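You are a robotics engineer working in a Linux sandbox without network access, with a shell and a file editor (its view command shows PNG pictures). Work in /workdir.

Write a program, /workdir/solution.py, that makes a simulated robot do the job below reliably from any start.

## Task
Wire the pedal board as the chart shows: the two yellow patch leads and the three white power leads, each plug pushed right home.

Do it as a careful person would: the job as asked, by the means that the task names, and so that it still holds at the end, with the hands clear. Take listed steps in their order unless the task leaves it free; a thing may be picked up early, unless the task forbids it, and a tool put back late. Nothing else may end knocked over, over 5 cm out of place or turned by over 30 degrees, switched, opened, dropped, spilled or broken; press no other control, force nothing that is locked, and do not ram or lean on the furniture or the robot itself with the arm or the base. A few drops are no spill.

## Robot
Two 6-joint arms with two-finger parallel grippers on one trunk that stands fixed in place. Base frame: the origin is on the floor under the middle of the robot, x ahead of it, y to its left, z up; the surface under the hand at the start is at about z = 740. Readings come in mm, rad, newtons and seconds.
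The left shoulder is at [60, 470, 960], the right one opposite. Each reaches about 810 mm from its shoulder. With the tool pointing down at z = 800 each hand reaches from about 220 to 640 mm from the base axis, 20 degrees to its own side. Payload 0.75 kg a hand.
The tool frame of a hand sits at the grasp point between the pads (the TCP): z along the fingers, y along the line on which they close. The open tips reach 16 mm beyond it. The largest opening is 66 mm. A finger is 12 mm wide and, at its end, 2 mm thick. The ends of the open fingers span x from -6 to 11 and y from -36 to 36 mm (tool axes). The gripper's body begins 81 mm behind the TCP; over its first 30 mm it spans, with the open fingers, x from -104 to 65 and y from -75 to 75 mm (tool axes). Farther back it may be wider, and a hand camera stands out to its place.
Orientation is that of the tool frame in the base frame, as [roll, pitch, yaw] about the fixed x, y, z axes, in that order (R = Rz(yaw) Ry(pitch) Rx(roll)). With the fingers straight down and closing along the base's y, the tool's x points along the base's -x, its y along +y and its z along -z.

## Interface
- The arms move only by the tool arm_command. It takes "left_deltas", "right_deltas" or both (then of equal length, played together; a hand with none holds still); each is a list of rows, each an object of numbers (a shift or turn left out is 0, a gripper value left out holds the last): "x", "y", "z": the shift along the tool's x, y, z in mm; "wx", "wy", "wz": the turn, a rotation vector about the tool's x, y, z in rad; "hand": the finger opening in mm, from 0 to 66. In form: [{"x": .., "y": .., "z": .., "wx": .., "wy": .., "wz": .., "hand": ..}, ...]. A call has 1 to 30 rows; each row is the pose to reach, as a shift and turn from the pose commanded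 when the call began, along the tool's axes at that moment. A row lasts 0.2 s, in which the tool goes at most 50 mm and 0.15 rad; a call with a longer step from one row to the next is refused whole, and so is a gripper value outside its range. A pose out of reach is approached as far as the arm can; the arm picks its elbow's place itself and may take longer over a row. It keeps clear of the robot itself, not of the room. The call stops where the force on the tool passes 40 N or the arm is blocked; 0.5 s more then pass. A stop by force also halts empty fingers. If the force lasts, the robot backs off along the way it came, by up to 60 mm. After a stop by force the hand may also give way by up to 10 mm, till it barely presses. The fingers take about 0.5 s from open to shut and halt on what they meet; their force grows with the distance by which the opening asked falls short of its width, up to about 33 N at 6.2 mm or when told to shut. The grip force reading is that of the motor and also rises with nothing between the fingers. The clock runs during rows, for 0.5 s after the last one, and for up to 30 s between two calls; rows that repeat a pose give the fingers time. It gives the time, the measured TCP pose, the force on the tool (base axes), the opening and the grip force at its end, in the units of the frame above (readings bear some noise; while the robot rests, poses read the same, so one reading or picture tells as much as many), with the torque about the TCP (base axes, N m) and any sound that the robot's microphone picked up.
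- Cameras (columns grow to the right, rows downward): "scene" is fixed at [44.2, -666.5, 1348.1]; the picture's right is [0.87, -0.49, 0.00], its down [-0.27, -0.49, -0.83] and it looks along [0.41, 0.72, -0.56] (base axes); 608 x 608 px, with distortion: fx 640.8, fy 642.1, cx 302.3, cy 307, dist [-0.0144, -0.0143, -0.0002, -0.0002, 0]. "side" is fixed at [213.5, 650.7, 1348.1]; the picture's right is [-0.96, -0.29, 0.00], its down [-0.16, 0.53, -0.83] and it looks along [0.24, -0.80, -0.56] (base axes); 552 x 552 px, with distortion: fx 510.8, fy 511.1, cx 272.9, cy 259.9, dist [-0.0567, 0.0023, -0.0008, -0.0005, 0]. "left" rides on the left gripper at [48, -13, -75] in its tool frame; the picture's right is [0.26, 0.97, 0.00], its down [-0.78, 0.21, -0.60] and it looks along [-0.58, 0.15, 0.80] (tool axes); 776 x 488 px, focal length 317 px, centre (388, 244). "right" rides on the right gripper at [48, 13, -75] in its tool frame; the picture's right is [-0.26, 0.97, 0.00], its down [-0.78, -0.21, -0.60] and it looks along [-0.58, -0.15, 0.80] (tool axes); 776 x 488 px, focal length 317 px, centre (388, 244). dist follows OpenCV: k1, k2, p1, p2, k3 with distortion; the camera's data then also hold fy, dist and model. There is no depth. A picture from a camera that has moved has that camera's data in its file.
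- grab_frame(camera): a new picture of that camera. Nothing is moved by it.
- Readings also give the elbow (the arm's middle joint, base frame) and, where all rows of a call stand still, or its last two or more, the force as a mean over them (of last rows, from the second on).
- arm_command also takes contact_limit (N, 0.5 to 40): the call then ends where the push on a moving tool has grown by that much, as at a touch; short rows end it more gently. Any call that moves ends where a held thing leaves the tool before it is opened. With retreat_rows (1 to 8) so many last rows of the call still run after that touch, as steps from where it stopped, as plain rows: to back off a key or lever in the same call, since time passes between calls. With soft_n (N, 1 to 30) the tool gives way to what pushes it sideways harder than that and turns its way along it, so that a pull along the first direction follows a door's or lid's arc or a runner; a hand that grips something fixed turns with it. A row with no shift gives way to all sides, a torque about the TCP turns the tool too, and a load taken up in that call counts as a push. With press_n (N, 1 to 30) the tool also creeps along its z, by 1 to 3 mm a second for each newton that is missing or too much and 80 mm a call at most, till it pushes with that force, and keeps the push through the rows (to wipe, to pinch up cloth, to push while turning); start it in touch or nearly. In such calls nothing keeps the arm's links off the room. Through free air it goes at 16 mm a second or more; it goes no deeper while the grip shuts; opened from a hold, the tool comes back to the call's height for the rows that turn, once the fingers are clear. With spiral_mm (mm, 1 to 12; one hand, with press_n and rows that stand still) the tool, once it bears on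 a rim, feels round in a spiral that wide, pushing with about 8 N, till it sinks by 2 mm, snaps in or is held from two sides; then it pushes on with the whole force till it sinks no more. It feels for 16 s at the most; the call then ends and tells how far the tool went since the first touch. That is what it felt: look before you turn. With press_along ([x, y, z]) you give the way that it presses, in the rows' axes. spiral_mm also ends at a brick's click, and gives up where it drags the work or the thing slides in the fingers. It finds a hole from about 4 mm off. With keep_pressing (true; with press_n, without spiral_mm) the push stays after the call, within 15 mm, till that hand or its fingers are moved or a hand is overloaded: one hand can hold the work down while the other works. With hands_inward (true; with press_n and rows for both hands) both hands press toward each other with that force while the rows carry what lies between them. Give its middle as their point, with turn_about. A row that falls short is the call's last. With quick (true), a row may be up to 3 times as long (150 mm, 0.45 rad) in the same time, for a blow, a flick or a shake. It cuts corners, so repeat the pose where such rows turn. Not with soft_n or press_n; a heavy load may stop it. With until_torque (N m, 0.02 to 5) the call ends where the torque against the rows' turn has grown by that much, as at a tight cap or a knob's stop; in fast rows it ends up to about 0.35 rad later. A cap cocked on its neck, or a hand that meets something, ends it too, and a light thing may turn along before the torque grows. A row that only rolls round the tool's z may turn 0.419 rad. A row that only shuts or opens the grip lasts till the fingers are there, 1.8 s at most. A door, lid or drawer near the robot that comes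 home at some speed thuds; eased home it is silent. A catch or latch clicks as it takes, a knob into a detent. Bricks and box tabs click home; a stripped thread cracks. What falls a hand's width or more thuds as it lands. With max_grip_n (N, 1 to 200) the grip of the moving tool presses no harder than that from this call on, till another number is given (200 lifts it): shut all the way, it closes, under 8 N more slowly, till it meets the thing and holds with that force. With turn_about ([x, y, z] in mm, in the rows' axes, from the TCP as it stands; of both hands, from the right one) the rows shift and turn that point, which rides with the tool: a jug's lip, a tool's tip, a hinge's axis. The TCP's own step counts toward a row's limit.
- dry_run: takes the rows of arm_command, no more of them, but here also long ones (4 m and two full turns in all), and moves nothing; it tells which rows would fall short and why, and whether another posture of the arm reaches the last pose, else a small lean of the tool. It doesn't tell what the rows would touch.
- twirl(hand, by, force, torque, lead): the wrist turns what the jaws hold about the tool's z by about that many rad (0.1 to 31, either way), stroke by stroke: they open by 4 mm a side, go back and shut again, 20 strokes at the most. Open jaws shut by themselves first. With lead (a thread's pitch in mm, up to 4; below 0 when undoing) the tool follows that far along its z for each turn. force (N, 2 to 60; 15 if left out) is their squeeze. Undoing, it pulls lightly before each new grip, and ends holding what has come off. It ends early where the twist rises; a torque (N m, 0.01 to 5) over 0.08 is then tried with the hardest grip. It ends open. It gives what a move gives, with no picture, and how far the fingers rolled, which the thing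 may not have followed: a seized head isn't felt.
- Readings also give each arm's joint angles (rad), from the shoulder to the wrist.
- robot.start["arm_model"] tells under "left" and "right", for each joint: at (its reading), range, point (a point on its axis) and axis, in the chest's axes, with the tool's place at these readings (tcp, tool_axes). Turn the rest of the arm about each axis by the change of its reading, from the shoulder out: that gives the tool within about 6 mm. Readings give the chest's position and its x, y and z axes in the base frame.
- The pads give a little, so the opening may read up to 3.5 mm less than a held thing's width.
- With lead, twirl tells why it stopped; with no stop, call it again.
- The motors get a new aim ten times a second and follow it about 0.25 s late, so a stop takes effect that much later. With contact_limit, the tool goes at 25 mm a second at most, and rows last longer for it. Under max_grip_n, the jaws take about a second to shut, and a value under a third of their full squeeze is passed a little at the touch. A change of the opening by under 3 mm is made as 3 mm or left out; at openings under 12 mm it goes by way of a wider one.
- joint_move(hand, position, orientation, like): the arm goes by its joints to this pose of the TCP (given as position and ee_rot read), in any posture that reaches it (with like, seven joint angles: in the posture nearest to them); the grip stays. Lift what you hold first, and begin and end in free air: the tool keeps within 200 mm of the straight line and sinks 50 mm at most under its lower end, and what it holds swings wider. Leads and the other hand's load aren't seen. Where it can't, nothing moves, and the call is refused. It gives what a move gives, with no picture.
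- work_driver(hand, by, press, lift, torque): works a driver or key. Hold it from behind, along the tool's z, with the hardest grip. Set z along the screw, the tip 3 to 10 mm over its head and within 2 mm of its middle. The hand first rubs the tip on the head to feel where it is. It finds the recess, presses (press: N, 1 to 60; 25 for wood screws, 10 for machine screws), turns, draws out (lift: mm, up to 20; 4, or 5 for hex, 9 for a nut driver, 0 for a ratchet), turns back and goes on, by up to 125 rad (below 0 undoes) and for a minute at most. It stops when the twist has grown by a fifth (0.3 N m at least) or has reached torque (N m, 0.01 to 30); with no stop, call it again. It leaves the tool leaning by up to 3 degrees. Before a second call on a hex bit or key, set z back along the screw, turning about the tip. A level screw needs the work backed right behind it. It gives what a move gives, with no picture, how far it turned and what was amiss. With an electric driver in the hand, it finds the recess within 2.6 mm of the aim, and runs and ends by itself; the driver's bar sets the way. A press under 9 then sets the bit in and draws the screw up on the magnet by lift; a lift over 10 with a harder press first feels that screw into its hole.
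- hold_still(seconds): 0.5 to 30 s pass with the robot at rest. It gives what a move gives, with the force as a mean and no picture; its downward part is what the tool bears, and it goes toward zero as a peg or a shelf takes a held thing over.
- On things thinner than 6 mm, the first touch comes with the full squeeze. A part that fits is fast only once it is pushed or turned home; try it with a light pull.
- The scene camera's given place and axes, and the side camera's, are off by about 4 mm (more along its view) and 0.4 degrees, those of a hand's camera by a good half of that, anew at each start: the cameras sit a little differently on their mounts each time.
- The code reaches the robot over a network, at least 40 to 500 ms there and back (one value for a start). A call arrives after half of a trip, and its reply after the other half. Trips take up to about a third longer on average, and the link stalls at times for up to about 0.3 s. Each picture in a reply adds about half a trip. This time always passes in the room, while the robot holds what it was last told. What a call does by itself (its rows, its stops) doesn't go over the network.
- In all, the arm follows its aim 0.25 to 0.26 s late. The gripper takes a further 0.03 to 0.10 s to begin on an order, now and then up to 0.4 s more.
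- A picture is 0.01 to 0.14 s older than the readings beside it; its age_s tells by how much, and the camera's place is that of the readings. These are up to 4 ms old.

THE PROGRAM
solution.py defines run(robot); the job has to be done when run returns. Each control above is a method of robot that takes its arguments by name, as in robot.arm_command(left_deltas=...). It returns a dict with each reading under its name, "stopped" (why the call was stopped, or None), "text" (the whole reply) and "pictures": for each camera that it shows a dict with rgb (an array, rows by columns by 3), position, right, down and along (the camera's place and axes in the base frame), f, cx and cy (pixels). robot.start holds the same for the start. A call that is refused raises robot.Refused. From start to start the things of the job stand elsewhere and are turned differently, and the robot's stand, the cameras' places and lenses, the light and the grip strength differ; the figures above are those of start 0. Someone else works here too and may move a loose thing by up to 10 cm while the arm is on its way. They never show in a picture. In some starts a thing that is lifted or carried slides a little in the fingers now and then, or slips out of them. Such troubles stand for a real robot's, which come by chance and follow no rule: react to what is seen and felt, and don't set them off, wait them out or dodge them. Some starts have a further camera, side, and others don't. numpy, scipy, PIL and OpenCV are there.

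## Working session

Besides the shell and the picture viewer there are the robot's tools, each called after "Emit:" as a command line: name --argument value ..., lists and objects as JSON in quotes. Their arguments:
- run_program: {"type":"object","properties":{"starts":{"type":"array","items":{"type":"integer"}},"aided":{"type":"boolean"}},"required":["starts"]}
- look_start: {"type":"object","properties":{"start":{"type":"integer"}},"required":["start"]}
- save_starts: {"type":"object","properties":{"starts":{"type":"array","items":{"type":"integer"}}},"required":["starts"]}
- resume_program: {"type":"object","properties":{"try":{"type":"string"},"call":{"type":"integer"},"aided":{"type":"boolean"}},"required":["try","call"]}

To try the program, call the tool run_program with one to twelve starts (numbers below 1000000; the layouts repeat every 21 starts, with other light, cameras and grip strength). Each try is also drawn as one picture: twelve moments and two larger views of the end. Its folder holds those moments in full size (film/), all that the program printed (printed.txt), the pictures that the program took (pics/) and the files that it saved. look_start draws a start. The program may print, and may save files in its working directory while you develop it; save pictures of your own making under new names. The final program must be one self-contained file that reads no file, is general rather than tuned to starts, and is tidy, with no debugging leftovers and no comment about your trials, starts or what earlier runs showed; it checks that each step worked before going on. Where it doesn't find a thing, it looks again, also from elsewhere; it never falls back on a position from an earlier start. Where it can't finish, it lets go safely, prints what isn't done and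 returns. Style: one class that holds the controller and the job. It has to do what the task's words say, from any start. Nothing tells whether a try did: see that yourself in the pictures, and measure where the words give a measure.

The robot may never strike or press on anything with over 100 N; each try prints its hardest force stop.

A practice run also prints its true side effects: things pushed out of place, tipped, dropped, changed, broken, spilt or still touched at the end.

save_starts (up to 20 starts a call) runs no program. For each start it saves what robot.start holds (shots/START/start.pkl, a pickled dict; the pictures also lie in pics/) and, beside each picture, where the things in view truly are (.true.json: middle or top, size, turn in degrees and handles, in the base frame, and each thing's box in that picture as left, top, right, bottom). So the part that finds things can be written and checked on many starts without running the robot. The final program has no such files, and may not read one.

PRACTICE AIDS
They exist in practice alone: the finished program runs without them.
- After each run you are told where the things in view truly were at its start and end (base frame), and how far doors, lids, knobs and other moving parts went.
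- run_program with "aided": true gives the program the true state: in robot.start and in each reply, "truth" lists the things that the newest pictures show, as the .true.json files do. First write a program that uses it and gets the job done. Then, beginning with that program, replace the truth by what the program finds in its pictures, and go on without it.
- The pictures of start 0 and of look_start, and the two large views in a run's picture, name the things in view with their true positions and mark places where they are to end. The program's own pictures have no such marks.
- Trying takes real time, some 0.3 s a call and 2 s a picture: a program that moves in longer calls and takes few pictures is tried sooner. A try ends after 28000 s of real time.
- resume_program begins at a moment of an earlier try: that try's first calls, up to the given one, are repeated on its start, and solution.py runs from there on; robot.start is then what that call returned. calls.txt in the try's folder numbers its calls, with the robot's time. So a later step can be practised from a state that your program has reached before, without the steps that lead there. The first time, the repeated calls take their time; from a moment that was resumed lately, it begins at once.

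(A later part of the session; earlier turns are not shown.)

```bash
cd /workdir && wc -l job.py && sed -n 1,330p job.py
```

```text
1290 job.py
"""Wires the pedal board: finds the leads with the hand cameras and pushes every plug home."""
from itertools import permutations, product
from types import SimpleNamespace

import cv2
import numpy as np
from numpy.linalg import inv, norm
from scipy.optimize import linear_sum_assignment
from scipy.spatial.distance import cdist
from scipy.spatial.transform import Rotation

HANDS = ('left', 'right')
SIDE = {'left': 1, 'right': -1}
JOINTS = [0, 1, 3, 4, 5, 6]
EX, EY, EZ = np.eye(3)
STIFFNESS = np.array([65, 400, 330, 100, 150, 30.])  # N m a rad
UPPER_ARM, FOREARM, WRIST, CRANK = 305.9, 300., 200., .1974

# Board frame: origin in the middle of the row of sockets, x into the board, y left, z up (mm).
TOP, TABLE = 24.6, -46.0
BOXES = {'FUZZ': (195, 38.5, (200, 45, 40), ('IN', '9 V', 'OUT')),
         'POWER': (65, 58, (50, 50, 52), ('9 V', '12 V', '18 V')),
         'CHORUS': (-65, 65, (60, 150, 70), ('IN', '18 V', 'OUT')),
         'DELAY': (-195, 51, (45, 90, 185), ('IN', '12 V', 'OUT'))}
LABELS = {'IN': (11.5, 1.23, .1), '9 V': (18.3, 1.23, -.2), 'OUT': (26.1, 1.045, .4),
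          '12 V': (25.3, 1.045, .2), '18 V': (25.3, 1.045, .2)}
SCALE = 3.0
GRIPPER = np.array([[x, y * side, z, 1] for x, y, z in ((-104, 75, -81), (65, 75, -81), (65, 75, -111), (22, 45, -40),
                                                        (-20, 45, -40), (0, 15, 16)) for side in (-1, 1)])
VIEWS = [(-145, 200), (-145, 70), (-145, -70), (-145, -200), (-100, -270), (-90, -135), (-90, 0), (-90, 135),
         (-100, 270), (-210, 160), (-210, 0), (-210, -160)]
TILTS = np.radians([0, 10, 20, 30, 40, 50])
CARRYING = [.2, .1, 0, 0, 0, .2]
ROLLS = np.radians([0, -10, 10, -20, 20, -30, 30])
AIMS = [(0, 0), (0, 0), (0, 2), (0, -2), (2, 0), (-2, 0), (2, 2), (-2, -2), (-2, 2), (2, -2)]
WIRING = {'yellow': [('FUZZ OUT', 'CHORUS IN'), ('CHORUS OUT', 'DELAY IN')],
          'white': [('FUZZ 9 V', 'POWER 9 V'), ('POWER 12 V', 'DELAY 12 V'), ('POWER 18 V', 'CHORUS 18 V')]}
SOCKETS = {f'{name} {label}': box[0] + 40. - 40 * k for name, box in BOXES.items() for k, label in enumerate(box[3])}

# Plug frame: origin in the middle of the body's front face, x toward the tip.
BODY = {'white': 25.9, 'yellow': 26.3}
ROUNDING = {'white': (.7, .4), 'yellow': (1., .5)}
RADIUS = {'white': 5.5, 'yellow': 7.0}
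TIP = {'white': 9.0, 'yellow': 30.0}
CABLE = {'white': 335., 'yellow': 310.}
SLEEVE_END = 41.
RELAY, SHIFT = 4., .3
STEPS, PATIENCE = 55, 6
STILL, LOST = 3., 80.
SEEN = .5
FLUSH = {'white': .2, 'yellow': .6}
PROBE = {'white': 16, 'yellow': 13}

# Layout of the estimated state: board pose, then for each arm the lasting and the passing
# errors of its joint readings and the error of its camera mount.
BOARD = np.arange(4)
LASTING = {'left': np.arange(4, 10), 'right': np.arange(22, 28)}
PASSING = {h: i + 6 for h, i in LASTING.items()}
MOUNT = {h: i + 12 for h, i in LASTING.items()}


def frame(turn=np.eye(3), place=(0, 0, 0)):
    pose = np.eye(4)
    pose[:3, :3], pose[:3, 3] = turn, place
    return pose


def rot(vector):
    return cv2.Rodrigues(np.asarray(vector, float))[0]


def twist(start, end):
    """Shift and rotation vector from one pose to another, in the axes that both are given in."""
    return np.r_[end[:3, 3] - start[:3, 3], Rotation.from_matrix(end[:3, :3] @ start[:3, :3].T).as_rotvec()]


def moved(pose, step):
    return frame(rot(step[3:]) @ pose[:3, :3], pose[:3, 3] + step[:3])


def unit(vectors):
    return vectors / (norm(vectors, axis=-1, keepdims=True) + 1e-9)


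def shifted(pose, x=0., y=0., z=0.):
    return frame(pose[:3, :3], pose[:3, 3] + [x, y, z])


class Setback(Exception):
    """A step did not work; it may be tried again."""


class PedalBoardWirer:
    def __init__(self, robot):
        self.robot = robot
        self.chest = frame(place=robot.start['chest position'])
        self.landmarks = self.draw_landmarks()
        self.state = np.zeros(40)
        spread = np.r_[300, 300, 5, .3, np.tile(np.r_[[.02] * 3, [.04] * 3, [.001] * 6, [2] * 3, [.005] * 3], 2)]
        self.cov = np.diag(spread ** 2)
        self.plugs, self.arms, self.snapped = [], {}, False
        for hand in HANDS:
            model = {k: np.array(v, float) for k, v in robot.start['arm_model'][hand].items()}
            self.arms[hand] = arm = SimpleNamespace(
                axes=unit(model['axis'][JOINTS]), points=model['point'][JOINTS], zero=model['at'][JOINTS],
                limits=model['range'][JOINTS].T,
                tool=frame(Rotation.from_matrix(model['tool_axes'].T).as_matrix(), model['tcp']),
                plug=None, hold=None, source=None, tilt=0., roll=0.,
                matches=0, sighted=False, fixed=False, anchored=False,
                lag=np.array([[-2.5, -31, -14.5, -4.5, -1.5, -5], [1.5, -5, -3.5, 1.5, 3.5, 2.5]]) / 1000)
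        self.note(robot.start)
        for hand, arm in self.arms.items():
            arm.command, arm.aim = self.read_pose(hand), arm.q
            arm.mount = inv(arm.command) @ self.given_pose(robot.start['pictures'][hand])

    # ---------------------------------------------------------------- kinematics

    def note(self, reading):
        """Keep a reply; the finely read position sharpens the coarsely read joint angles."""
        self.reading = reading
        self.snapped |= 'snap' in str(reading.get('heard'))
        if 'pop' in str(reading.get('heard')):
            self.doubt_seats()
        for hand, arm in self.arms.items():
            q = np.array(reading[hand + '_joint angles'])[JOINTS]
            pose, jac = self.chain(hand, q)
            arm.q = q + jac[:3].T @ np.linalg.solve(jac[:3] @ jac[:3].T + 4e3 * np.eye(3),
                                                    reading[hand + '_position'] - pose[:3, 3])

    def read_pose(self, hand):
        turn = Rotation.from_euler('xyz', self.reading[hand + '_ee_rot']).as_matrix()
        return frame(turn, self.reading[hand + '_position'])

    @staticmethod
    def given_pose(picture):
        axes = np.array([picture['right'], picture['down'], picture['along']]).T
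        return frame(Rotation.from_matrix(axes).as_matrix(), picture['position'])

    def chain(self, hand, q):
        """Tool pose and Jacobian in the base frame."""
        arm, pose, axes, points = self.arms[hand], self.chest, [], []
        for axis, point, angle in zip(arm.axes, arm.points, q - arm.zero):
            axes.append(pose[:3, :3] @ axis)
            points.append(pose[:3, :3] @ point + pose[:3, 3])
            turn = rot(axis * angle)
            pose = pose @ frame(turn, point - turn @ point)
        pose = pose @ arm.tool
        return pose, np.c_[np.cross(axes, pose[:3, 3] - np.array(points)), axes].T

    def inverse(self, hand, pose, q):
        weight = np.r_[1, 1, 1, 200, 200, 200]
        for _ in range(30):
            here, jac = self.chain(hand, q)
            miss, jac = twist(here, pose) * weight, jac * weight[:, None]
            if norm(miss) < .03:
                break
            step = np.linalg.solve(jac.T @ jac + 30 * np.eye(6), jac.T @ miss)
            q = np.clip(q + step / max(1, abs(step).max() / .4), *self.arms[hand].limits)
        return q, norm(miss)

    def posture(self, hand, pose):
        """Joint angles, elbow up, for this pose of the board frame; the arm is stretched if it is too far off."""
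        pose, side = self.board() @ pose, SIDE[hand]
        reach = pose[:3, 3] - WRIST * pose[:3, 2] - self.chest[:3, 3] - self.arms[hand].points[1]
        swing, slope = np.arctan2(reach[1], reach[0]), np.arccos(reach[2] / norm(reach))
        far = min(norm(reach), UPPER_ARM + FOREARM - 1)
        upper = slope - np.arccos((UPPER_ARM ** 2 + far ** 2 - FOREARM ** 2) / (2 * UPPER_ARM * far)) - CRANK
        fore = slope + np.arccos((FOREARM ** 2 + far ** 2 - UPPER_ARM ** 2) / (2 * FOREARM * far))
        wrist = (rot(swing * EZ) @ rot(fore * EY)).T @ pose[:3, :3]
        roll, spin = np.arctan2(wrist[1, 2], wrist[0, 2]), np.arctan2(wrist[2, 1], -wrist[2, 0])
        spin += 2 * np.pi * round((swing - np.arctan2(-pose[0, 1], pose[1, 1]) - roll - spin) / (2 * np.pi))
        return np.array([-side * swing, upper, fore - upper, -side * roll, np.arccos(wrist[2, 2]), -side * spin])

    def board(self, state=None):
        state = self.state if state is None else state
        return frame(rot(state[3] * EZ), state[:3] + [530, 40, 786])

    def tool(self, hand, state=None):
        """Best estimate of the true tool pose in the board frame."""
        state = self.state if state is None else state
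        q = self.arms[hand].q + state[LASTING[hand]] + state[PASSING[hand]]
        return inv(self.board(state)) @ self.chain(hand, q)[0]

    def mount(self, hand, state=None):
        return moved(self.arms[hand].mount, (self.state if state is None else state)[MOUNT[hand]])

    def camera(self, hand, state=None):
        return self.tool(hand, state) @ self.mount(hand, state)

    @staticmethod
    def posed(place, tilt):
        """Tool pose with the fingers leaning forward by tilt from straight down (rad)."""
        return frame(rot(-tilt * EY) @ np.diag([-1., 1, -1]), place)

    # ---------------------------------------------------------------- motion

    def play(self, hand, poses, opening=None):
        """Command these poses of the base frame in turn; False if the robot stopped short."""
        arm, path = self.arms[hand], []
        for last, pose in zip([arm.command] + poses, poses):
            step = twist(last, pose)
            count = int(max(norm(step[:3]) / 48, norm(step[3:]) / .14)) + 1
            path += [moved(last, step * (k + 1) / count) for k in range(count)]
        for first in range(0, len(path), 30):
            rows = []
            for pose in path[first:first + 30]:
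                step = twist(np.eye(4), inv(arm.command) @ pose)
                rows.append(dict(zip(('x', 'y', 'z', 'wx', 'wy', 'wz'), map(float, step))))
                if opening is not None:
                    rows[-1]['hand'] = float(opening)
            before = arm.q
            self.note(self.robot.arm_command(**{hand + '_deltas': rows}))
            self.age(hand, abs(arm.q - before))
            arm.command = pose
            if self.reading['stopped'] or 'out of reach' in self.reading['text']:
                self.guess_command(hand)
                return False
        return True

    def guess_command(self, hand):
        """After a stop the commanded pose is unknown; take it to be where the arm rests."""
        arm = self.arms[hand]
        arm.aim, arm.anchored = arm.q + arm.lag.mean(0), False
        arm.command = self.chain(hand, arm.aim)[0]

    def anchor(self, hand):
        """Command an absolute pose, so that the relative commands start from a known one; else withdraw the arm."""
        arm = self.arms[hand]
        goal = shifted(self.read_pose(hand), z=15)
        try:
            self.note(self.robot.joint_move(hand=hand, position=list(map(float, goal[:3, 3])),
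                                            orientation=list(self.reading[hand + '_ee_rot']),
                                            like=list(self.reading[hand + '_joint angles'])))
        except self.robot.Refused:
            return self.park(hand)
        arm.command, arm.aim, arm.anchored = goal, self.inverse(hand, goal, arm.q)[0], True

    def age(self, hand, travel):
        """Widen the estimate after a move."""
        lasting, passing = LASTING[hand], PASSING[hand]
        keep = np.exp(-travel / .05) * .9
        self.state[passing] *= keep
        self.cov[passing] *= keep[:, None]
        self.cov[:, passing] *= keep
        self.cov[passing, passing] += .0007 ** 2 * (1 - keep ** 2)
        self.cov[lasting, lasting] += .002 ** 2 * travel

    def go(self, hand, *goals, opening=None, stride=25., insist=False):
        """Move the true tool in straight lines through these poses of the board frame."""
        arm = self.arms[hand]
        if not arm.anchored:
            self.guess_command(hand)
        error = self.state[LASTING[hand]] + self.state[PASSING[hand]]
        q = held = start = arm.q
        here, poses, aim, way = self.tool(hand), [], arm.aim, np.zeros(6)
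        for goal in goals:
            step = twist(here, goal)
            count = int(max(norm(step[:3]) / stride, norm(step[3:]) / min(.1, stride / 200))) + 1
            for k in range(1, count + 1):
                q = self.inverse(hand, self.board() @ moved(here, step * k / count), q + error)[0] - error
                due = abs(q - held) > .0012
                way = np.where(due, np.sign(q - held), way)
                held = np.where(due, q, held)
                aim = np.where(way != 0, q + np.where(way > 0, arm.lag[1], arm.lag[0]), aim)
                poses.append(self.chain(hand, aim)[0])
            here = goal
        arm.aim = aim
        if not self.play(hand, poses + poses[-1:], opening):
            raise Setback(self.reading['stopped'] or 'the arm cannot follow')
        if norm(twist(self.tool(hand), here)[:3]) > 25:
            raise Setback('the arm did not get there')
        lag = self.inverse(hand, arm.command, arm.q)[0] - arm.q
        for j in np.flatnonzero((insist | (abs(arm.q - start) > .004)) & (way != 0) & arm.anchored):
            side = int(way[j] > 0)
            arm.lag[side, j] += .4 * np.clip(lag[j] - arm.lag[side, j], -.008, .008)

    def settle(self, hand, goal, tolerance, tries):
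        """Go to the goal until the tool is within this tolerance ahead, aside and up; gives the miss."""
        arm, way = self.arms[hand], rot(np.arctan2(-goal[0, 1], goal[1, 1]) * EZ)
        lag = arm.lag.copy()
        for _ in range(tries):
            self.go(hand, goal, stride=6, insist=True)
            miss = (self.tool(hand) - goal)[:3, 3] @ way
            if (abs(miss) < tolerance).all():
                break
        if miss[2] > 2.5:
            arm.lag = lag
        return miss

    def grip(self, hand, opening, rows=2):
        return self.play(hand, [self.arms[hand].command] * rows, opening)

    # ---------------------------------------------------------------- estimation

    @staticmethod
    def project(camera, points, lens=np.array([317.2, 387.5, 243.5])):
        seen = (points - camera[:3, 3]) @ camera[:3, :3]
        return lens[0] * seen[..., :2] / np.maximum(seen[..., 2:], 1) + lens[1:]

    @staticmethod
    def refine(misses, prior, cov, guess, free, sigma, gate):
        """Robust iterated Kalman update; misses(x) has a row (px) for each measured point."""
        x, info = guess.copy(), inv(cov)
        for k in range(9):
            miss = misses(x)
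            if k % 3 == 0:
                jac = np.zeros(miss.shape + x.shape)
                for i in free:
                    jac[..., i] = (misses(x + 1e-5 * np.eye(len(x))[i]) - miss) / 1e-5
            weight = 1 / (sigma * (1 + (norm(miss, axis=1) / max(.8, gate * .6 ** k)) ** 2)) ** 2
            weighted = (jac * weight[:, None, None]).reshape(-1, len(x)).T
            normal = weighted @ jac.reshape(-1, len(x)) + info
            x = x - np.linalg.solve(normal, weighted @ miss.ravel() + info @ (x - prior))
        cov = inv(normal)
        return x, (cov + cov.T) / 2, norm(misses(x), axis=1)

    # ---------------------------------------------------------------- seeing the board

    @staticmethod
    def draw_word(text, width, height, stroke):
        parts = []
        for letter in text:
            glyph = np.zeros((120, 140), np.uint8)
            cv2.putText(glyph, letter, (15, 100), cv2.FONT_HERSHEY_SIMPLEX, 3.2, 255, stroke, cv2.LINE_AA)
            if letter == '1':
                cv2.line(glyph, (33, 98), (68, 98), 255, stroke - 2)
            x, y, w, h = cv2.boundingRect(glyph)
            parts.append(cv2.resize(glyph[y:y + h, x:x + w], (w, 80)) if w else np.zeros((80, 20), np.uint8))
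            parts.append(np.zeros((80, 9), np.uint8))
        size = round(width * SCALE), round(height * SCALE)
```

```bash
cd /workdir && sed -n 330,680p job.py
```

```text
        size = round(width * SCALE), round(height * SCALE)
        word = cv2.resize(np.hstack(parts[:-1]), size, interpolation=cv2.INTER_AREA)
        return np.pad(word, int(2 * SCALE)).astype(np.float32)

    @staticmethod
    def draw_socket(jack, on_colour):
        size = int(19 * SCALE)
        y, x = (np.mgrid[:size * 4, :size * 4] + .5) / 4 / SCALE - size / SCALE / 2
        r = np.hypot(x, y)
        if jack:
            face = (np.maximum(abs(y), abs(y) / 2 + abs(x) * .866) < 6.85) * (r > 3.7) - .1 * (r < 3.7)
        else:
            face = (abs(r - 3.65) < .35) - .1 * on_colour * (r < 6.2)
        return cv2.resize(face.astype(np.float32) * 255, (size, size), interpolation=cv2.INTER_AREA)

    def draw_landmarks(self):
        """The print on the boxes as (middle, direction of the print's down, picture)."""
        marks = []
        for name, (middle, width, _, labels) in BOXES.items():
            marks.append((np.array([36.3, middle - .3, TOP]), -EX, self.draw_word(name, width, 20.8, 25)))
            for k, label in enumerate(labels):
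                y, (width, grown, shift) = middle + 40 - 40 * k, LABELS[label]
                on_top = self.draw_word(label, width * grown, 8.7 * grown + .4, 12)
                marks += [(np.array([10.7, y - shift, TOP]), -EX, on_top),
                          (np.array([0, y - shift, 15.8]), -EZ, self.draw_word(label, width, 8.7, 12)),
                          (y * EY, -EZ, self.draw_socket('V' not in label, name != 'POWER'))]
        return marks

    @staticmethod
    def rectify(image, camera, middle, right, down, size, scale, lens=np.array([317.2, 387.5, 243.5])):
        """Square-on view of a patch of a plane, at scale px a mm."""
        matrix = np.array([[lens[0], 0, lens[1]], [0, lens[0], lens[2]], [0, 0, 1]])
        corner = middle - (right * (size[0] - 1) + down * (size[1] - 1)) / 2 / scale
        warp = matrix @ camera[:3, :3].T @ np.c_[right / scale, down / scale, corner - camera[:3, 3]]
        return cv2.warpPerspective(image, warp, size, flags=cv2.INTER_LINEAR | cv2.WARP_INVERSE_MAP)

    @staticmethod
    def peak(before, at, after):
        return np.clip((before - after) / 2 / np.minimum(before - 2 * at + after, -1e-9), -1, 1)

    def match_landmarks(self, grey, camera, reach):
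        """Rows of x, y, z, column, row for the landmarks found within reach (mm) of their expected place."""
        found, pad = [], int(reach * SCALE)
        for middle, down, template in self.landmarks:
            h, w = template.shape
            half = np.array([[1, 1], [1, -1], [-1, 1], [-1, -1]]) * [w / SCALE / 2 - 1, h / SCALE / 2 - 1]
            corners = self.project(camera, middle + half @ np.array([EY, down]))
            sight = camera[:3, 3] - middle
            facing = np.cross(EY, down) @ unit(sight)
            if facing < .2 or (corners < 0).any() or (corners >= grey.shape[::-1]).any():
                continue
            patch = self.rectify(grey, camera, middle, -EY, down, (w + 2 * pad, h + 2 * pad), SCALE)
            blur = .7 * norm(sight) / 317.2 * SCALE
            soft = cv2.GaussianBlur(template, (0, 0), blur, sigmaY=blur / max(facing, .3))
            score = cv2.matchTemplate(patch, soft, cv2.TM_CCOEFF_NORMED)
            _, best, _, (x, y) = cv2.minMaxLoc(score)
            if best > .6 and 0 < x < 2 * pad and 0 < y < 2 * pad and patch[y:y + h, x:x + w].std() > 3:
                dx, dy = x + self.peak(*score[y, x - 1:x + 2]) - pad, y + self.peak(*score[y - 1:y + 2, x]) - pad
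                found.append(np.r_[middle, self.project(camera, middle + (dy * down - dx * EY) / SCALE)])
        return np.array(found)

    def track(self, hand, rgb, reaches, guess):
        """Fit the state to the print on the boxes; gives the number of good matches, state and covariance."""
        grey, free = rgb.min(2).astype(np.float32), np.r_[BOARD, LASTING[hand], PASSING[hand], MOUNT[hand]]
        for reach in reaches:
            found = self.match_landmarks(grey, self.camera(hand, guess), reach)
            if len(found) < 2:
                return 0, self.state, self.cov
            guess, cov, miss = self.refine(lambda x: self.project(self.camera(hand, x), found[:, :3]) - found[:, 3:],
                                           self.state, self.cov, guess, free, .35, 3 * reach)
        return int((miss < 1).sum()), guess, cov

    def draw_box(self, name, scale):
        middle, _, colour, _ = BOXES[name]
        top = np.full((int(62 * SCALE), int(130 * SCALE), 3), 45, np.float32)
        top[:, int(7 * SCALE):int(123 * SCALE)] = colour
        for place, _, word in self.landmarks:
            if place[2] == TOP and abs(place[1] - middle) < 60:
                h, w = word.shape
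                row, column = int((62 - place[0]) * SCALE - h / 2), int((middle - place[1] + 65) * SCALE - w / 2)
                patch = top[row:row + h, column:column + w]
                patch += (235 - patch) * word[..., None] / 255
        small = cv2.resize(top, None, fx=scale / SCALE, fy=scale / SCALE, interpolation=cv2.INTER_AREA)
        return cv2.GaussianBlur(small, (0, 0), 1)

    def search_board(self, hand, rgb):
        """Look for the tops of the boxes anywhere on the table and track the likeliest places."""
        scale, size, middle, places = .5, (500, 200), np.array([570, 0, 786 + TOP]), []
        camera, image = self.board() @ self.camera(hand), cv2.GaussianBlur(rgb, (0, 0), 1).astype(np.float32)
        boxes = {name: self.draw_box(name, scale) for name in BOXES}
        for yaw in np.radians(np.arange(-20, 21, 5)):
            turn = rot(yaw * EZ)
            view = self.rectify(image, camera, middle, -turn @ EY, -turn @ EX, size, scale)
            for name, box in boxes.items():
                _, score, _, (x, y) = cv2.minMaxLoc(cv2.matchTemplate(view, box, cv2.TM_CCOEFF_NORMED))
                offset = np.array([y + (box.shape[0] - size[1]) / 2, x + (box.shape[1] - size[0]) / 2, 0]) / scale
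                origin = middle - turn @ (offset + [31, BOXES[name][0], TOP])
                places.append((score, np.r_[origin - [530, 40, 786], yaw, self.state[4:]]))
        best = 0, self.state, self.cov
        for _, guess in sorted(places, key=lambda place: -place[0])[:5]:
            best = max(best, self.track(hand, rgb, (10, 6, 3, 2), guess), key=lambda fit: fit[0])
            if best[0] >= 14:
                break
        return best

    def doubt_board(self, shift):
        self.cov[BOARD, BOARD] += np.array([shift, shift, 0, shift / 200]) ** 2

    def find_board(self, hand, rgb):
        """Search the whole picture for the board, which may have been moved."""
        before, cov, arm = self.board(), self.cov.copy(), self.arms[hand]
        if arm.sighted:
            self.doubt_board(60)
        count, state, spread = self.search_board(hand, rgb)
        if count < 7:
            self.cov = cov
            return False
        self.state, self.cov, arm.sighted = state, spread, True
        change = inv(self.board()) @ before
        for plug in self.loose():
            plug.pose = np.r_[(change @ np.r_[plug.pose[:3], 1])[:3], plug.pose[3] + np.arcsin(change[1, 0]), 0]
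        return True

    def look(self, hand, expected=0):
        """Take a picture and let the board in it correct the estimate; under so many landmarks, search for it."""
        arm, rgb = self.arms[hand], self.robot.grab_frame(camera=hand)['pictures'][hand]['rgb']
        arm.matches, state, cov = self.track(hand, rgb, (9, 4, 2) if expected else (5, 2), self.state)
        arm.fixed = arm.matches >= max(2, expected) and arm.sighted
        if arm.fixed:
            self.state, self.cov = state, cov
        elif expected:
            arm.fixed = self.find_board(hand, rgb)
        return rgb

    # ---------------------------------------------------------------- seeing fingers and plugs

    def find_edges(self, image, points, normals, reach, floor):
        """For each point, the nearby place along its normal where the image falls most steeply."""
        steps = np.arange(-reach - 1, reach + 1.01, .5)
        where = (points[:, None] + normals[:, None] * steps[:, None]).astype(np.float32)
        values = cv2.remap(image, where[..., 0], where[..., 1], cv2.INTER_LINEAR, borderMode=cv2.BORDER_REPLICATE)
        fall, steps = values[:, :-2] - values[:, 2:], steps[1:-1]
        k = np.argmax((fall * np.exp(-.5 * (steps / reach) ** 2))[:, 1:-1], 1) + 1
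        before, at, after = (fall[np.arange(len(k)), k + d] for d in (-1, 0, 1))
        return points + normals * (steps[k] + .5 * self.peak(before, at, after))[:, None], at > floor

    def fit_outline(self, outline, image, floor, prior, cov, free, reaches, sigma):
        """Fit outline(x), image points and their outward normals, to the edges of a bright thing."""
        x, spread, good = prior, cov, np.zeros(1, bool)
        for reach in reaches:
            points, normals = outline(x)
            edges, good = self.find_edges(image, points, normals, reach, floor)
            if good.sum() < 8:
                return prior, cov, 0.
            x, spread, miss = self.refine(lambda y: ((outline(y)[0] - edges) * normals).sum(1, keepdims=True)[good],
                                          prior, cov, x, free, sigma, 2 * reach)
        return x, spread, (miss < .9).sum() / len(good)

    def fit_fingers(self, hand, rgb):
        """Correct the camera's mount by the outline of the fingertips."""
        corners = np.array([[-11.3, 2.6, -12], [-1.5, 0, 16], [8.3, 0, 16], [8.3, 2.6, 16], [12.4, 10.9, -4]])
        corners[:, 1] += .505 * self.reading[hand + '_grip_width']
        edges = [(corners[a] * [1, side, 1], (corners[a + 1] - corners[a]) * [1, side, 1], side, t)
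                 for side in (-1, 1) for a in (0, 1, 3) for t in np.linspace(.1, .9, 8 if a == 1 else 14)]
        start, along, side, t = map(np.array, zip(*edges))
        points = start + along * t[:, None]

        def outline(x):
            camera = self.mount(hand, x)
            seen = self.project(camera, points)
            tangent = unit(self.project(camera, points + .01 * along) - seen)
            return seen, tangent[:, ::-1] * [1, -1] * side[:, None]

        image = cv2.GaussianBlur(-np.sqrt(rgb.max(2).astype(np.float32)), (0, 0), .8)
        state, cov, share = self.fit_outline(outline, image, .4, self.state, self.cov, MOUNT[hand],
                                             (16, 16, 10, 5, 3, 2), 1.5)
        if share > .5:
            self.state, self.cov = state, cov
        return share

    @staticmethod
    def plug_colour(rgb, kind):
        """Picture that is bright where the colour is that of such a plug."""
        red, green, blue = cv2.split(rgb.astype(np.float32))
        warm = np.minimum(red, green)
        return cv2.GaussianBlur(np.minimum(warm, blue) if kind == 'white' else warm - blue, (0, 0), .6)

    def plug_outline(self, camera, kind, front, axis, grown=0.):
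        """Image points round a plug's body and their outward normals; front and axis may be stacks."""
        front, axis = front[..., None, :], axis[..., None, :]
        across = unit(np.cross(axis, camera[:3, 3] - front))
        near = np.cross(across, axis)
        s = np.linspace(0, BODY[kind], 14)[1:-1, None]
        angle = np.radians([12, 24, 36, 48, 132, 144, 156, 168])[:, None]
        parts = [(front - s * axis + side * RADIUS[kind] * across, axis + 0 * s) for side in (-1, 1)]
        for end, angles in ((1, np.r_[angle, np.radians([[66], [82], [98], [114]])]), (-1, angle)):
            rounding = ROUNDING[kind][end < 0]
            middle = front - axis * (rounding if end > 0 else BODY[kind] - rounding)
            bulge = -near * np.sign(((camera[:3, 3] - middle) * axis).sum(-1, keepdims=True) * end)
            parts.append((middle + (RADIUS[kind] - rounding) * (np.cos(angles) * across + np.sin(angles) * bulge),
                          np.cos(angles) * bulge - np.sin(angles) * across))
        points, along = (np.concatenate(part, -2) for part in zip(*parts))
        seen = self.project(camera, points)
        normals = unit(self.project(camera, points + .01 * along) - seen)[..., ::-1] * [1, -1]
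        outward = ((seen - self.project(camera, front - BODY[kind] / 2 * axis)) * normals).sum(-1, keepdims=True)
        normals *= np.sign(outward)
        local = (points - camera[:3, 3]) @ camera[:3, :3]
        slant = np.hypot(1, (normals * local[..., :2] / local[..., 2:]).sum(-1, keepdims=True))
        margin = np.repeat([0, *ROUNDING[kind]], [24, 12, 8])[:, None] + grown
        return seen + normals * margin * 317.2 / local[..., 2:] * slant, normals

    @staticmethod
    def heading(yaw, pitch=0.):
        return np.stack([np.cos(yaw) * np.cos(pitch), np.sin(yaw) * np.cos(pitch), np.sin(pitch) + 0 * yaw], -1)

    def fit_plug(self, camera, image, kind, guess, spread, reaches):
        """Fit x, y, z, yaw and pitch of a plug; gives them and the share of the outline that was seen."""
        prior = np.r_[guess, 0.]

        def outline(x):
            seen, normals = self.plug_outline(camera, kind, x[:3], self.heading(x[3], x[4]))
            return seen + normals * x[5], normals

        x, _, share = self.fit_outline(outline, image, 10, prior, np.diag(np.r_[spread, .3] ** 2), range(6),
                                       reaches, .5)
        return x[:5], share

    def find_plugs(self, camera, image, kind):
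        """Plugs of this kind that lie on the table before the board."""
        def mean(points):
            where = points.astype(np.float32)
            return cv2.remap(image, where[..., 0], where[..., 1], cv2.INTER_LINEAR, borderValue=np.nan).mean(1)

        def on_axis(front, axis, first, last):
            return mean(self.project(camera, front[:, None] + axis[:, None] * np.linspace(first, last, 8)[:, None]))

        level = TABLE + RADIUS[kind]
        middle, size = np.array([-185, 0, level]), (900, 350)
        view = self.rectify(image, camera, middle, -EY, -EX, size, 1.)
        view = cv2.morphologyEx(view, cv2.MORPH_TOPHAT, np.ones((29, 29), np.uint8))
        thick = cv2.erode(view, cv2.getStructuringElement(cv2.MORPH_ELLIPSE, (7, 7)))
        thick = cv2.GaussianBlur(thick, (0, 0), 3)
        rows, columns = np.nonzero((thick > 12) & (thick == cv2.dilate(thick, np.ones((11, 11), np.uint8))))
        plugs = []
        for k in np.argsort(-thick[rows, columns])[:24]:
            centre = middle + [(size[1] - 1) / 2 - rows[k], (size[0] - 1) / 2 - columns[k], 0]
            yaw, slide = (a.ravel() for a in np.meshgrid(np.radians(np.arange(0, 360, 8)), np.arange(4, 24, 3.)))
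            axis = self.heading(yaw)
            front = centre + axis * slide[:, None]
            inside, outside = (mean(self.plug_outline(camera, kind, front, axis, grown)[0]) for grown in (-2, 2.5))
            score = np.nan_to_num(inside - outside + .3 * (on_axis(front, axis, -30, -42) - on_axis(front, axis, 3, 15)))
            best = np.argmax(score)
            if score[best] < 60:
                continue
            pose, share = self.fit_plug(camera, image, kind, np.r_[front[best], yaw[best], 0],
                                        [3, 3, .3, .15, .01], (4, 2))
            body, sleeve, pin = (on_axis(pose[None, :3], self.heading(pose[None, 3]), *part)[0]
                                 for part in ((-22, -5), (-33, -40), (6, 13)))
            if share > .6 and sleeve > max(.55 * body, pin) and pose[0] < -8:
                plugs.append(SimpleNamespace(kind=kind, pose=pose, share=share, score=score[best]))
        return plugs

    def see_seated(self, camera, image, plug):
        """Measure how far a plug stands out of its socket, if it is there and in plain view."""
        for out in np.arange(0, TIP[plug.kind], 7):
            pose, share = self.fit_plug(camera, image, plug.kind, self.home(plug) - [out, 0, 0, 0, 0],
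                                        [3, .5, .3, .02, .02], (6, 4, 2))
            if share > (.75 if plug.seated and plug.gap is None else .9):
                plug.seated, plug.pose, plug.slack = True, self.home(plug), STILL
                plug.gap = FLUSH[plug.kind] - pose[0]
                return

    def distinct(self, plugs):
        kept = []
        for plug in sorted(plugs, key=lambda plug: -plug.score * plug.share):
            if all(norm(self.plug_middle(plug.pose) - self.plug_middle(other.pose)) > 10 for other in kept):
                kept.append(plug)
        return kept

    def plug_middle(self, pose):
        return pose[:3] - 13 * self.heading(pose[3], pose[4])

    @staticmethod
    def plug_frame(pose):
        return frame(rot(pose[3] * EZ) @ rot(-pose[4] * EY), pose[:3])

    # ---------------------------------------------------------------- planning

    def strain(self, hand, pose):
        """How awkward this pose of the board frame is for the arm; infinite if it is of no use."""
        q, corners = self.posture(hand, pose) - self.state[LASTING[hand]], GRIPPER @ pose.T
        hits = ((corners[:, 0] > -3) & (corners[:, 2] < 45) & (abs(corners[:, 1]) < 280)).any()
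        if hits or corners[:6, 2].min() < TABLE + 5:
            return np.inf
        if q[1] > 1.17 or q[2] < .42 or abs(q[3]) > 2.2 or q[4] < .24 or abs(q[5]) > 2.9:
            return np.inf
        excess = np.maximum(0, [q[1] - 1.05, .9 - q[2], q[3], .5 - q[4]])
        return excess ** 2 @ [60, 4, .5, 12]

    def reachable(self, hand, pose):
        """The pose, drawn toward the arm's shoulder as far as needed."""
        shoulder = (inv(self.board()) @ self.chest @ np.r_[self.arms[hand].points[1], 1])[:3]
        step = 15 * unit((shoulder - pose[:3, 3]) * [1, 1, 0])
        for _ in range(25):
            if self.strain(hand, pose) < 1.2:
                break
            pose = shifted(pose, *step)
        return pose

    def grasp_pose(self, kind, pose, tilt, up=0., roll=0., ahead=0.):
        """Tool pose round the plug's body, with the fingertips level with its underside."""
        back = max(14, 14 + 16 * np.sin(tilt) - 8.3 * np.cos(tilt)) - ahead
        rise = 16 * np.cos(tilt) + 8.3 * np.sin(tilt) - RADIUS[kind] + up
        return self.plug_frame(pose) @ frame(rot(roll * EX)) @ self.posed([-back, 0, rise], tilt)

    def grasp_costs(self, kind, pose):
        """Strain for each hand (rows) and tilt (columns) of holding a plug in this pose."""
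        return np.array([[self.strain(hand, self.grasp_pose(kind, pose, tilt)) for tilt in TILTS] for hand in HANDS])

    @staticmethod
    def cheapest(costs):
        """The hand and the tilt with the least of these costs."""
        if np.isinf(costs.min()):
            raise Setback('the plug is out of reach')
        side, k = np.unravel_index(costs.argmin(), costs.shape)
        return HANDS[side], TILTS[k]

    def seat_costs(self, hand, kind, socket, tilt):
        """Strain for each roll about the plug's axis of pushing it into this socket."""
        seat = np.array([0, SOCKETS[socket], 0, 0, 0])
        poses = [self.grasp_pose(kind, seat, tilt, 0, roll) for roll in ROLLS]
        low = [max(0, -(GRIPPER[:6] @ pose[2]).min()) for pose in poses]
        return np.array([2 * self.strain(hand, pose) for pose in poses]) + abs(ROLLS) + np.array(low) / 30

    def socket_costs(self, kind, socket):
        costs = [[self.seat_costs(hand, kind, socket, tilt).min() for tilt in TILTS] for hand in HANDS]
        return costs + np.array([np.inf, 2, .6, .1, 0, .5])

    def loose(self, kind=None):
        return [plug for plug in self.plugs if not plug.seated and kind in (None, plug.kind)]

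    def pair(self, kind, found):
        """The likeliest leads among these plugs, each with its left plug first, and the worst mismatch."""
        def mismatch(a, b):
            gap = b.pose[:3] - a.pose[:3]
            return abs(norm(gap) - 48) + abs(gap @ self.heading(a.pose[3])) + 50 * (1 - np.cos(a.pose[3] - b.pose[3]))

        plugs = [plug for plug in found if plug.kind == kind and plug.share > .75][:8]
        table = {(i, k): mismatch(plugs[i], plugs[k]) for i, k in permutations(range(len(plugs)), 2)}
        ways = [list(zip(order[::2], order[1::2])) for order in permutations(range(len(plugs)), 2 * len(WIRING[kind]))]
        if not ways:
```

```bash
cd /workdir && sed -n 680,1000p job.py
```

```text
        if not ways:
            return None, np.inf
        best = min(ways, key=lambda way: sum(map(table.get, way)))
        return [sorted((plugs[i], plugs[k]), key=lambda plug: -plug.pose[1]) for i, k in best], max(map(table.get, best))

    def assign(self, kind, leads):
        """Give each lead the sockets that are easiest for it."""
        sockets = {name: self.socket_costs(kind, name) for pair in WIRING[kind] for name in pair}
        grasps = {id(plug): self.grasp_costs(kind, plug.pose) for lead in leads for plug in lead}

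        def effort(lead, pair):
            ways = [abs(plug.pose[1] - SOCKETS[name]) for plug, name in zip(lead, pair)]
            return min(ways) / 50 + max(ways) / 200 + sum(
                min((grasps[id(plug)] + sockets[name]).min(), sockets[name].min() + RELAY, 10)
                for plug, name in zip(lead, pair))

        for lead, pair in zip(leads, min(permutations(WIRING[kind]), key=lambda pairs: sum(map(effort, leads, pairs)))):
            for plug, partner, name in zip(lead, lead[::-1], pair):
                plug.partner, plug.socket, plug.seated, plug.gap = partner, name, False, None
                plug.firm, plug.slack, plug.turns, plug.allowed = False, STILL, 0, 1.
                self.plugs.append(plug)

    def course(self, kind, first, last):
        """Likely course in plan of a lead whose plugs have these poses."""
        ways = self.heading(np.array([first[3], last[3]]))[:, :2]
        rears = np.array([first[:2], last[:2]]) - SLEEVE_END * ways
        leaning = unit(ways + .7 * ways[::-1] * [[first[2] == 0], [last[2] == 0]])
        chord = rears[0] - rears[1]
        pulls = rears - .62 * np.sqrt(max(CABLE[kind] ** 2 - chord @ chord, 100)) * leaning
        across = unit(chord - chord @ unit(leaning.sum(0)) * unit(leaning.sum(0)))
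        pulls += np.outer([.5, -.5], across) * (105 - (pulls[0] - pulls[1]) @ across)
        t = np.linspace(0, 1, 40)[:, None]
        cable = (1 - t) ** 3 * rears[0] + 3 * t * (1 - t) * ((1 - t) * pulls[0] + t * pulls[1]) + t ** 3 * rears[1]
        return np.r_[np.linspace(first[:2], rears[0], 5), cable, np.linspace(rears[1], last[:2], 5)]

    def crowding(self, points, pose):
        """How much these points of a lead are in the way of grasping and lifting a plug; 1 is right over it."""
        body, pin = (norm(points - (pose[:3] + ahead * self.heading(pose[3]))[:2], axis=-1).min(-1)
                     for ahead in (-13, 12))
        return np.maximum(np.maximum(0, 1 - body / 45) ** 2, .5 * np.maximum(0, 1 - pin / 35) ** 2)

    @staticmethod
    def home(plug):
        return np.array([0, SOCKETS[plug.socket], 0, 0, 0])

    @staticmethod
    def trailed(plug, pose, other):
        """Likely pose of a loose plug once its partner has been carried home from the other pose."""
        side = np.sign(SOCKETS[plug.partner.socket] - SOCKETS[plug.socket])
        ahead, aside = -other[0], side * (SOCKETS[plug.partner.socket] - other[1])
        close = np.clip((110 - norm(pose[:2] - other[:2])) / 60, 0, 1)
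        pushed, pulled = close * max(0, ahead - 45) * np.exp(-max(0, aside) / 40), max(0, aside - 120)
        shift = .54 * pushed - .05 * pulled, side * (.08 * pulled - .72 * pushed - 3), 0
        return np.r_[pose[:3] + shift, side * np.radians(11 - .38 * ahead - .17 * aside) + .27 * np.sin(pose[3]), 0]

    def hindrance(self, plug, pose, other, courses):
        """Trouble to expect in wiring a plug from this pose, for each lead (rows) and each set of its seated ends."""
        seated, near = np.array([[0, 0], [1, 0], [0, 1], [1, 1]]), norm(courses - pose[:2], axis=-1)
        bodies = np.stack([near[..., :5].min(-1), near[..., -5:].min(-1)], -1)
        blocked = (np.clip(3 - bodies / 15, 0, 1.5) * seated).sum(-1)
        own = self.course(plug.kind, pose, other)[:25]
        apart = cdist(courses.reshape(-1, 2), own).reshape(len(courses), 4, -1).min(-1)
        dragged = np.maximum(0, 1 - apart / 20) * norm(pose[:2] - self.home(plug)[:2]) / [1000, 1000, 1000, 2000]
        cover = self.crowding(courses, pose)
        taut = .5 * (norm(courses[..., 0, :] - courses[..., -1, :], axis=-1) / CABLE['white']) ** 4 * [0, 0, 0, 1]
        weights = [.4 if plug.kind == 'yellow' else .7, 1, 1, 1]
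        return blocked + cover ** 2 + (cover + dragged) * weights + taut + [0, .03, .03, 0]

    def forecast(self, poses):
        """For each plug, the least trouble to expect in all if the wiring goes on with it from these poses.

        The yellow leads come first, unless one of their plugs cannot be wired while the white ones lie about."""
        count = len(self.plugs)
        homes, table = [self.home(plug) for plug in self.plugs], np.zeros((count, 2, count // 2, 4))
        later = [poses[i] if plug.seated or plug.partner.seated else self.trailed(plug, poses[i], poses[i ^ 1])
                 for i, plug in enumerate(self.plugs)]
        courses = np.array([[self.course(self.plugs[i].kind, *ends) for ends in (
            poses[i:i + 2], (homes[i], later[i + 1]), (later[i], homes[i + 1]), homes[i:i + 2])]
            for i in range(0, count, 2)])
        for (i, plug), second in product(enumerate(self.plugs), (0, 1)):
            pose, other = (later[i], homes[i ^ 1]) if second else (poses[i], poses[i ^ 1])
            doubt = (pose - poses[i]) * [1, 1, 0, 0, 0]
            table[i, second] = np.max([self.hindrance(plug, pose + doubt * t, other, courses)
                                       for t in ((-.8, -.3, .3) if second else (0,))], 0)
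            apart = np.sign(homes[i ^ 1][1] - homes[i][1]) * (other[1] - pose[1])
            table[i, second, i // 2] = .05 * second + max(0, 1 - apart / (90 if second else 40)) ** 2
        sets, bits = np.arange(2 ** count)[:, None], np.arange(count)
        done = sets >> bits & 1
        costs = sum(table[bits, done[:, bits ^ 1], lead, sets >> 2 * lead & 3] for lead in range(count // 2))
        awaited = [plug.kind == 'yellow' and plug.turns < PATIENCE for plug in self.plugs]
        barred = done | np.outer(~done[:, awaited].all(1), [plug.kind == 'white' for plug in self.plugs])
        least = np.zeros(len(sets))
        for _ in bits:
            totals = np.where(barred, np.inf, costs + least[sets | 1 << bits])
            least = np.r_[totals[:-1].min(1), 0]
        now = sum(plug.seated << i for i, plug in enumerate(self.plugs))
        return totals[now], costs[now]

    def next_move(self):
        """The plug to take next and, if it had better be shifted out of the others' way first, where to."""
        poses = [plug.pose for plug in self.plugs]
        totals, costs = self.forecast(poses)
        first = np.argmin(totals + [plug.turns // 3 + 5 * (plug.slack > STILL) for plug in self.plugs])
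        best = totals.min(), self.plugs[first], None
        fresh = [i for i, plug in enumerate(self.plugs) if not plug.seated and plug.turns < 2 and plug.slack <= STILL]
        for i, both, x, y in product(fresh, (False, True), (0, -45, 40), (-70, -40, 0, 40, 70)):
            group = [i, i ^ 1][:1 + both]
            price = sum(SHIFT + costs[k] for k in group)
            if price > best[0] or both and (i ^ 1 not in fresh or (poses[i][1] - poses[i ^ 1][1]) * (y or 1) < 0):
                continue
            trial = [np.r_[pose[0] + x, pose[1] + y, TABLE + RADIUS[plug.kind], .8 * np.sin(pose[3]) + y / 300, 0]
                     if k in group else pose for k, (plug, pose) in enumerate(zip(self.plugs, poses))]
            kind, spot = self.plugs[i].kind, trial[i]
            if abs(spot[1]) < 285 and -170 < spot[0] < -TIP[kind] - 35 and self.grasp_costs(kind, spot).min() < 1:
                total = price + self.forecast(trial)[0].min()
                best = min(best, (total, self.plugs[i], spot), key=lambda move: move[0])
        return best[1:]

    def staging(self, plug, grasps, sockets):
        """Where to lay a plug that no arm can take to its socket at once; gives that pose and the costs."""
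        points = np.vstack([self.course(other.kind, other.pose, other.partner.pose) for other in self.plugs
                            if other is not plug and other.partner is not plug])
        spots = []
        for x in (-70, -100, -130, -160):
            for y in np.arange(-260, 261, 15.):
                span = y - plug.partner.pose[1]
                pose = np.array([x, y, TABLE + RADIUS[plug.kind], np.radians(np.clip(.28 * span, -60, 60)), 0])
                cost = (abs(y - plug.pose[1]) + abs(y - SOCKETS[plug.socket]) - x / 2) / 200
                spots.append((cost + 6 * self.crowding(points, pose) + max(0, abs(span) - 220) / 20, pose))
        best = np.inf, None, None
        for cost, pose in sorted(spots, key=lambda spot: spot[0]):
            if cost < best[0]:
                there = self.grasp_costs(plug.kind, pose)
                carry = grasps + there + CARRYING
                best = min(best, (cost + carry.min() + (there + sockets).min(), pose, carry), key=lambda b: b[0])
        return best[1:]

    @staticmethod
    def in_the_way(kind, points, along, aside=0., margin=0.):
        """How many of these points, given along and across a plug, fingers would meet that come down at this place."""
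        return (abs(points - [along - 15, aside]) < np.array([10, RADIUS[kind] + 8]) + margin).all(1).sum()

    def way_out(self, plug, points):
        """Where along its length to pinch a plug that is hemmed in by these points, and the pose to slide it to."""
        kind, ways = plug.kind, []
        for ahead, along, aside in product((0, 10, -10, -19), (-45, -25, 0, 25, 45), (-25, 0, 25)):
            pose = plug.pose + np.r_[rot(plug.pose[3] * EZ) @ [along, aside, 0], 0, 0]
            swept = sum(self.in_the_way(kind, points, ahead + t * along, t * aside) for t in (0, 0, 0, .33, .67))
            left = sum(self.in_the_way(kind, points, along + 3, aside, margin) for margin in (2, 8)) / 2
            edge = max(0, pose[0] + TIP[kind] + 18, -170 - pose[0], abs(pose[1]) - 285)
            if along or aside:
                ways.append((swept + left + 5 * edge + abs(ahead) / 4 + np.hypot(along, aside) / 10, ahead, pose))
        return min(ways, key=lambda way: way[0])[1:]

    # ---------------------------------------------------------------- moving about

    def park(self, hand, aside=400, height=980):
        home = inv(self.board()) @ self.posed([330, aside * SIDE[hand], height], 0)
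        if norm(home[:3, 3] - self.tool(hand)[:3, 3]) > 60:
            self.sweep(hand, home, 90)

    def travel(self, hand, goal, level, opening=None, stride=40.):
        """Sweep to the goal with the other arm out of the way."""
        other = HANDS[hand == 'left']
        ends = [(self.board() @ pose)[1, 3] for pose in (self.tool(hand), goal)]
        if min(SIDE[hand] * (y - self.read_pose(other)[1, 3]) for y in ends) < 300:
            self.park(other)
        self.sweep(hand, goal, level, opening, stride)

    def sweep(self, hand, goal, level, opening=None, stride=45.):
        """Go up to this level at least, across and down to the goal.

        The tool turns as it would with evenly moving joints, which keeps the wrist from straightening."""
        start, end = (shifted(pose, z=max(0, level - pose[2, 3])) for pose in (self.tool(hand), goal))
        first, last = self.posture(hand, start), self.posture(hand, end)
        path = [start]
        for t in np.linspace(0, 1, int(abs(last - first)[3:].max() / .2) + 2)[1:-1]:
            turn = (inv(self.board()) @ self.chain(hand, first + (last - first) * t)[0])[:3, :3]
            path.append(frame(turn, start[:3, 3] + (end[:3, 3] - start[:3, 3]) * t))
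        self.go(hand, *path, end, goal, opening=opening, stride=stride)

    def press(self, hand, mouth, force, lead=0.):
        """Square the held plug up on this point of the face and load the joints to push with this force (N).

        The first joint is weak; past its limit the socket's wall takes a sideways share instead."""
        arm, plug, board = self.arms[hand], self.held(hand), self.board()
        error, inside = self.state[LASTING[hand]] + self.state[PASSING[hand]], TIP[arm.plug.kind] - plug[0, 3]
        goal = board @ frame(rot(arm.roll * EX), mouth + (plug[0, 3] + lead) * EX) @ inv(arm.hold)
        q = self.inverse(hand, goal, arm.q + error)[0] - error
        jac, lever = self.chain(hand, q)[1], goal[:3, :3] @ (arm.hold[:3] @ [inside / 2, 0, 0, 1])
        ahead, aside = (jac.T @ np.r_[way, np.cross(lever, way)] / 1000 / STIFFNESS for way in board[:3, :2].T)
        limit = min(.12, 78 / norm(jac[:3, 0]))
        load = force * ahead - aside * (force * ahead[0] - np.clip(force * ahead[0], -limit, limit)) / aside[0]
        way = np.linalg.solve(jac, np.r_[board[:3, 0], 0, 0, 0])
        lag = np.r_[np.where(way > 0, arm.lag[1], arm.lag[0])[:3], arm.lag.mean(0)[3:]]
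        aim, arm.aim = arm.aim, q + lag + load
        if not self.play(hand, [self.chain(hand, aim + (arm.aim - aim) * t)[0] for t in (.5, 1, 1)]):
            raise Setback(self.reading['stopped'] or 'the arm cannot follow')

    # ---------------------------------------------------------------- finding the work

    def prepare(self):
        """Calibrate both cameras on the fingers and on the board."""
        for hand, arm in self.arms.items():
            for x, y in ((None, None), (380, 130), (340, 230), (330, 60), (420, 200)):
                if x is not None and not arm.sighted:
                    self.travel(hand, inv(self.board()) @ self.posed([x, y * SIDE[hand], 990], 0), 150)
                if not arm.sighted:
                    rgb = self.look(hand)
                    self.fit_fingers(hand, rgb)
                    self.find_board(hand, rgb)
            if not arm.sighted:
                raise Setback('the pedal board was not found')

    def overlook(self, x, y):
        """Look down on this place of the table and measure the seated plugs; gives the camera and its pictures."""
        hand = HANDS[int((self.board() @ [x, y, 0, 1])[1] < 0)]
        self.travel(hand, self.reachable(hand, self.posed([x, y, 140], 0)), 100, 66)
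        rgb = self.look(hand, 6)
        camera, images = self.camera(hand), {kind: self.plug_colour(rgb, kind) for kind in WIRING}
        for plug in self.plugs:
            near = self.arms[hand].fixed and abs(SOCKETS[plug.socket] - camera[1, 3]) < 130
            if near and (plug.seated or plug.slack >= LOST):
                self.see_seated(camera, images[plug.kind], plug)
        return camera, images

    def survey(self, x, y, kinds):
        """The loose plugs of these kinds that can be seen from over this place."""
        camera, images = self.overlook(x, y)
        return [plug for kind in kinds for plug in self.find_plugs(camera, images[kind], kind)]

    def clutter(self, plug):
        """Look down on a loose plug; gives the points of other leads near it, along and across it."""
        x, y = self.plug_middle(plug.pose)[:2]
        camera, images = self.overlook(min(x - 40, -100), y)
        pose, share = self.fit_plug(camera, images[plug.kind], plug.kind, plug.pose, [5, 5, .3, .1, .01], (10, 6, 3, 2))
        if share < SEEN:
            plug.slack = 30
            raise Setback('the plug is not where it was')
        plug.pose, way, points = pose, self.heading(pose[3]), []
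        along, aside = np.meshgrid(np.arange(-85, 86), np.arange(-50, 51))
        pin = (abs(aside) < 6) & (along > -3) & (along < TIP[plug.kind] + 5)
        width = np.interp(along, [-85, -SLEEVE_END, -32, -29], [31, 5, 6, RADIUS[plug.kind] + 2.5])
        own = pin | (abs(aside) < width) & (along < 5)
        for kind, image in images.items():
            view = self.rectify(image, camera, pose[:3], way, np.cross(EZ, way), along.shape[::-1], 1.)
            contrast = np.median([other.score for other in self.plugs if other.kind == kind])
            bright = cv2.morphologyEx(view, cv2.MORPH_TOPHAT, np.ones((25, 25), np.uint8)) > .35 * contrast
            bright = cv2.morphologyEx(np.uint8(bright), cv2.MORPH_OPEN, np.ones((3, 3), np.uint8)) > 0
            points.append(np.stack([along, aside], -1)[bright & ~(own if kind == plug.kind else pin)])
        return self.bridged(np.vstack(points))

    @staticmethod
    def bridged(points):
        """These points near a plug, and the piece of lead across the plug that joins those on its two sides."""
        left, right = points[points[:, 1] > 0], points[points[:, 1] < 0]
        apart = cdist(left, right)
        if not apart.size or apart.min() > 34:
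            return points
        first, last = np.unravel_index(apart.argmin(), apart.shape)
        return np.r_[points, np.linspace(left[first], right[last], int(4 * apart.min()))]

    def find_leads(self):
        found = []
        for k, (x, y) in enumerate(VIEWS):
            found = self.distinct(found + self.survey(x, y, WIRING))
            leads, mismatches = zip(*(self.pair(kind, found) for kind in WIRING))
            if k >= 3 and max(mismatches) < 15:
                break
        if None in leads:
            raise Setback('not all plugs were found')
        for kind, some in zip(WIRING, leads):
            self.assign(kind, some)

    def locate(self):
        """Find the loose plugs that may have moved, and tell which is which."""
        def weakness(old, new):
            if new is None or new.kind != old.kind:
                return 9 if new is None else 99
            weak = 25 * (max(0, .88 - new.share) + max(0, .65 - new.score / old.score))
            weak += max(0, abs(new.pose[1]) - max(300, abs(old.pose[1]) + 10)) / 15
            return weak if weak < 4.5 and norm(new.pose[:2] - old.partner.pose[:2]) < 420 + old.partner.slack else 99

        def cost(old, new):
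            if new is None:
                return weakness(old, new)
            way = norm(old.pose[:2] - new.pose[:2]) + 20 * norm(self.heading(old.pose[3]) - self.heading(new.pose[3]))
            return np.log1p((way / old.slack) ** 2) + weakness(old, new)

        known, found, visited = self.loose(), [], [(0, 1e3)]
        doubtful, matched = [plug for plug in known if plug.slack > STILL], known
        while doubtful and len(visited) < 12:
            plug = min(doubtful, key=lambda plug: norm(plug.pose[:2] - visited[-1]))
            x, y = self.plug_middle(plug.pose)[:2] + np.random.uniform(-10, 10, 2)
            views = [(min(x - 40, -100), y)] + sorted(VIEWS, key=lambda v: abs(v[1] - y) + abs(v[0] - x + 40) / 2)
            visited.append(next((view for view in views if cdist([view], visited).min() > 35), views[0]))
            found = self.distinct(found + self.survey(*visited[-1], {plug.kind for plug in known}))
            known = self.loose()
            options = found + [None] * len(known)
            costs = np.reshape([cost(a, b) for a in known for b in options], (len(known), len(options)))
            matched = [options[i] for i in linear_sum_assignment(costs)[1]]
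            stirred = [new or old for old, new in zip(known, matched)
                       if old.slack > STILL or new and norm(new.pose[:2] - old.pose[:2]) > 15]
            doubtful = [old for old, new in zip(known, matched) if weakness(old, new) > .7 * len(visited) and
                        any(other.kind == old.kind and norm(old.pose[:2] - other.pose[:2]) < 110 + old.slack for other in stirred)]
        for old, new in zip(known, matched):
            if new is not None:
                old.pose, old.slack = new.pose, STILL

    def doubt_seats(self):
        for plug in self.plugs:
            plug.gap = None

    def inspect(self):
        """Look at the seated plugs whose depth is unknown; once none is loose, at all of them afresh."""
        seated = [plug for plug in self.plugs if plug.seated]
        if not self.loose():
            self.doubt_seats()
        for x, aside in ((-110, 20), (-150, -20), (-150, 60), (-80, -50)):
            for plug in sorted(seated, key=lambda plug: plug.pose[1]):
                if plug.gap is None:
```

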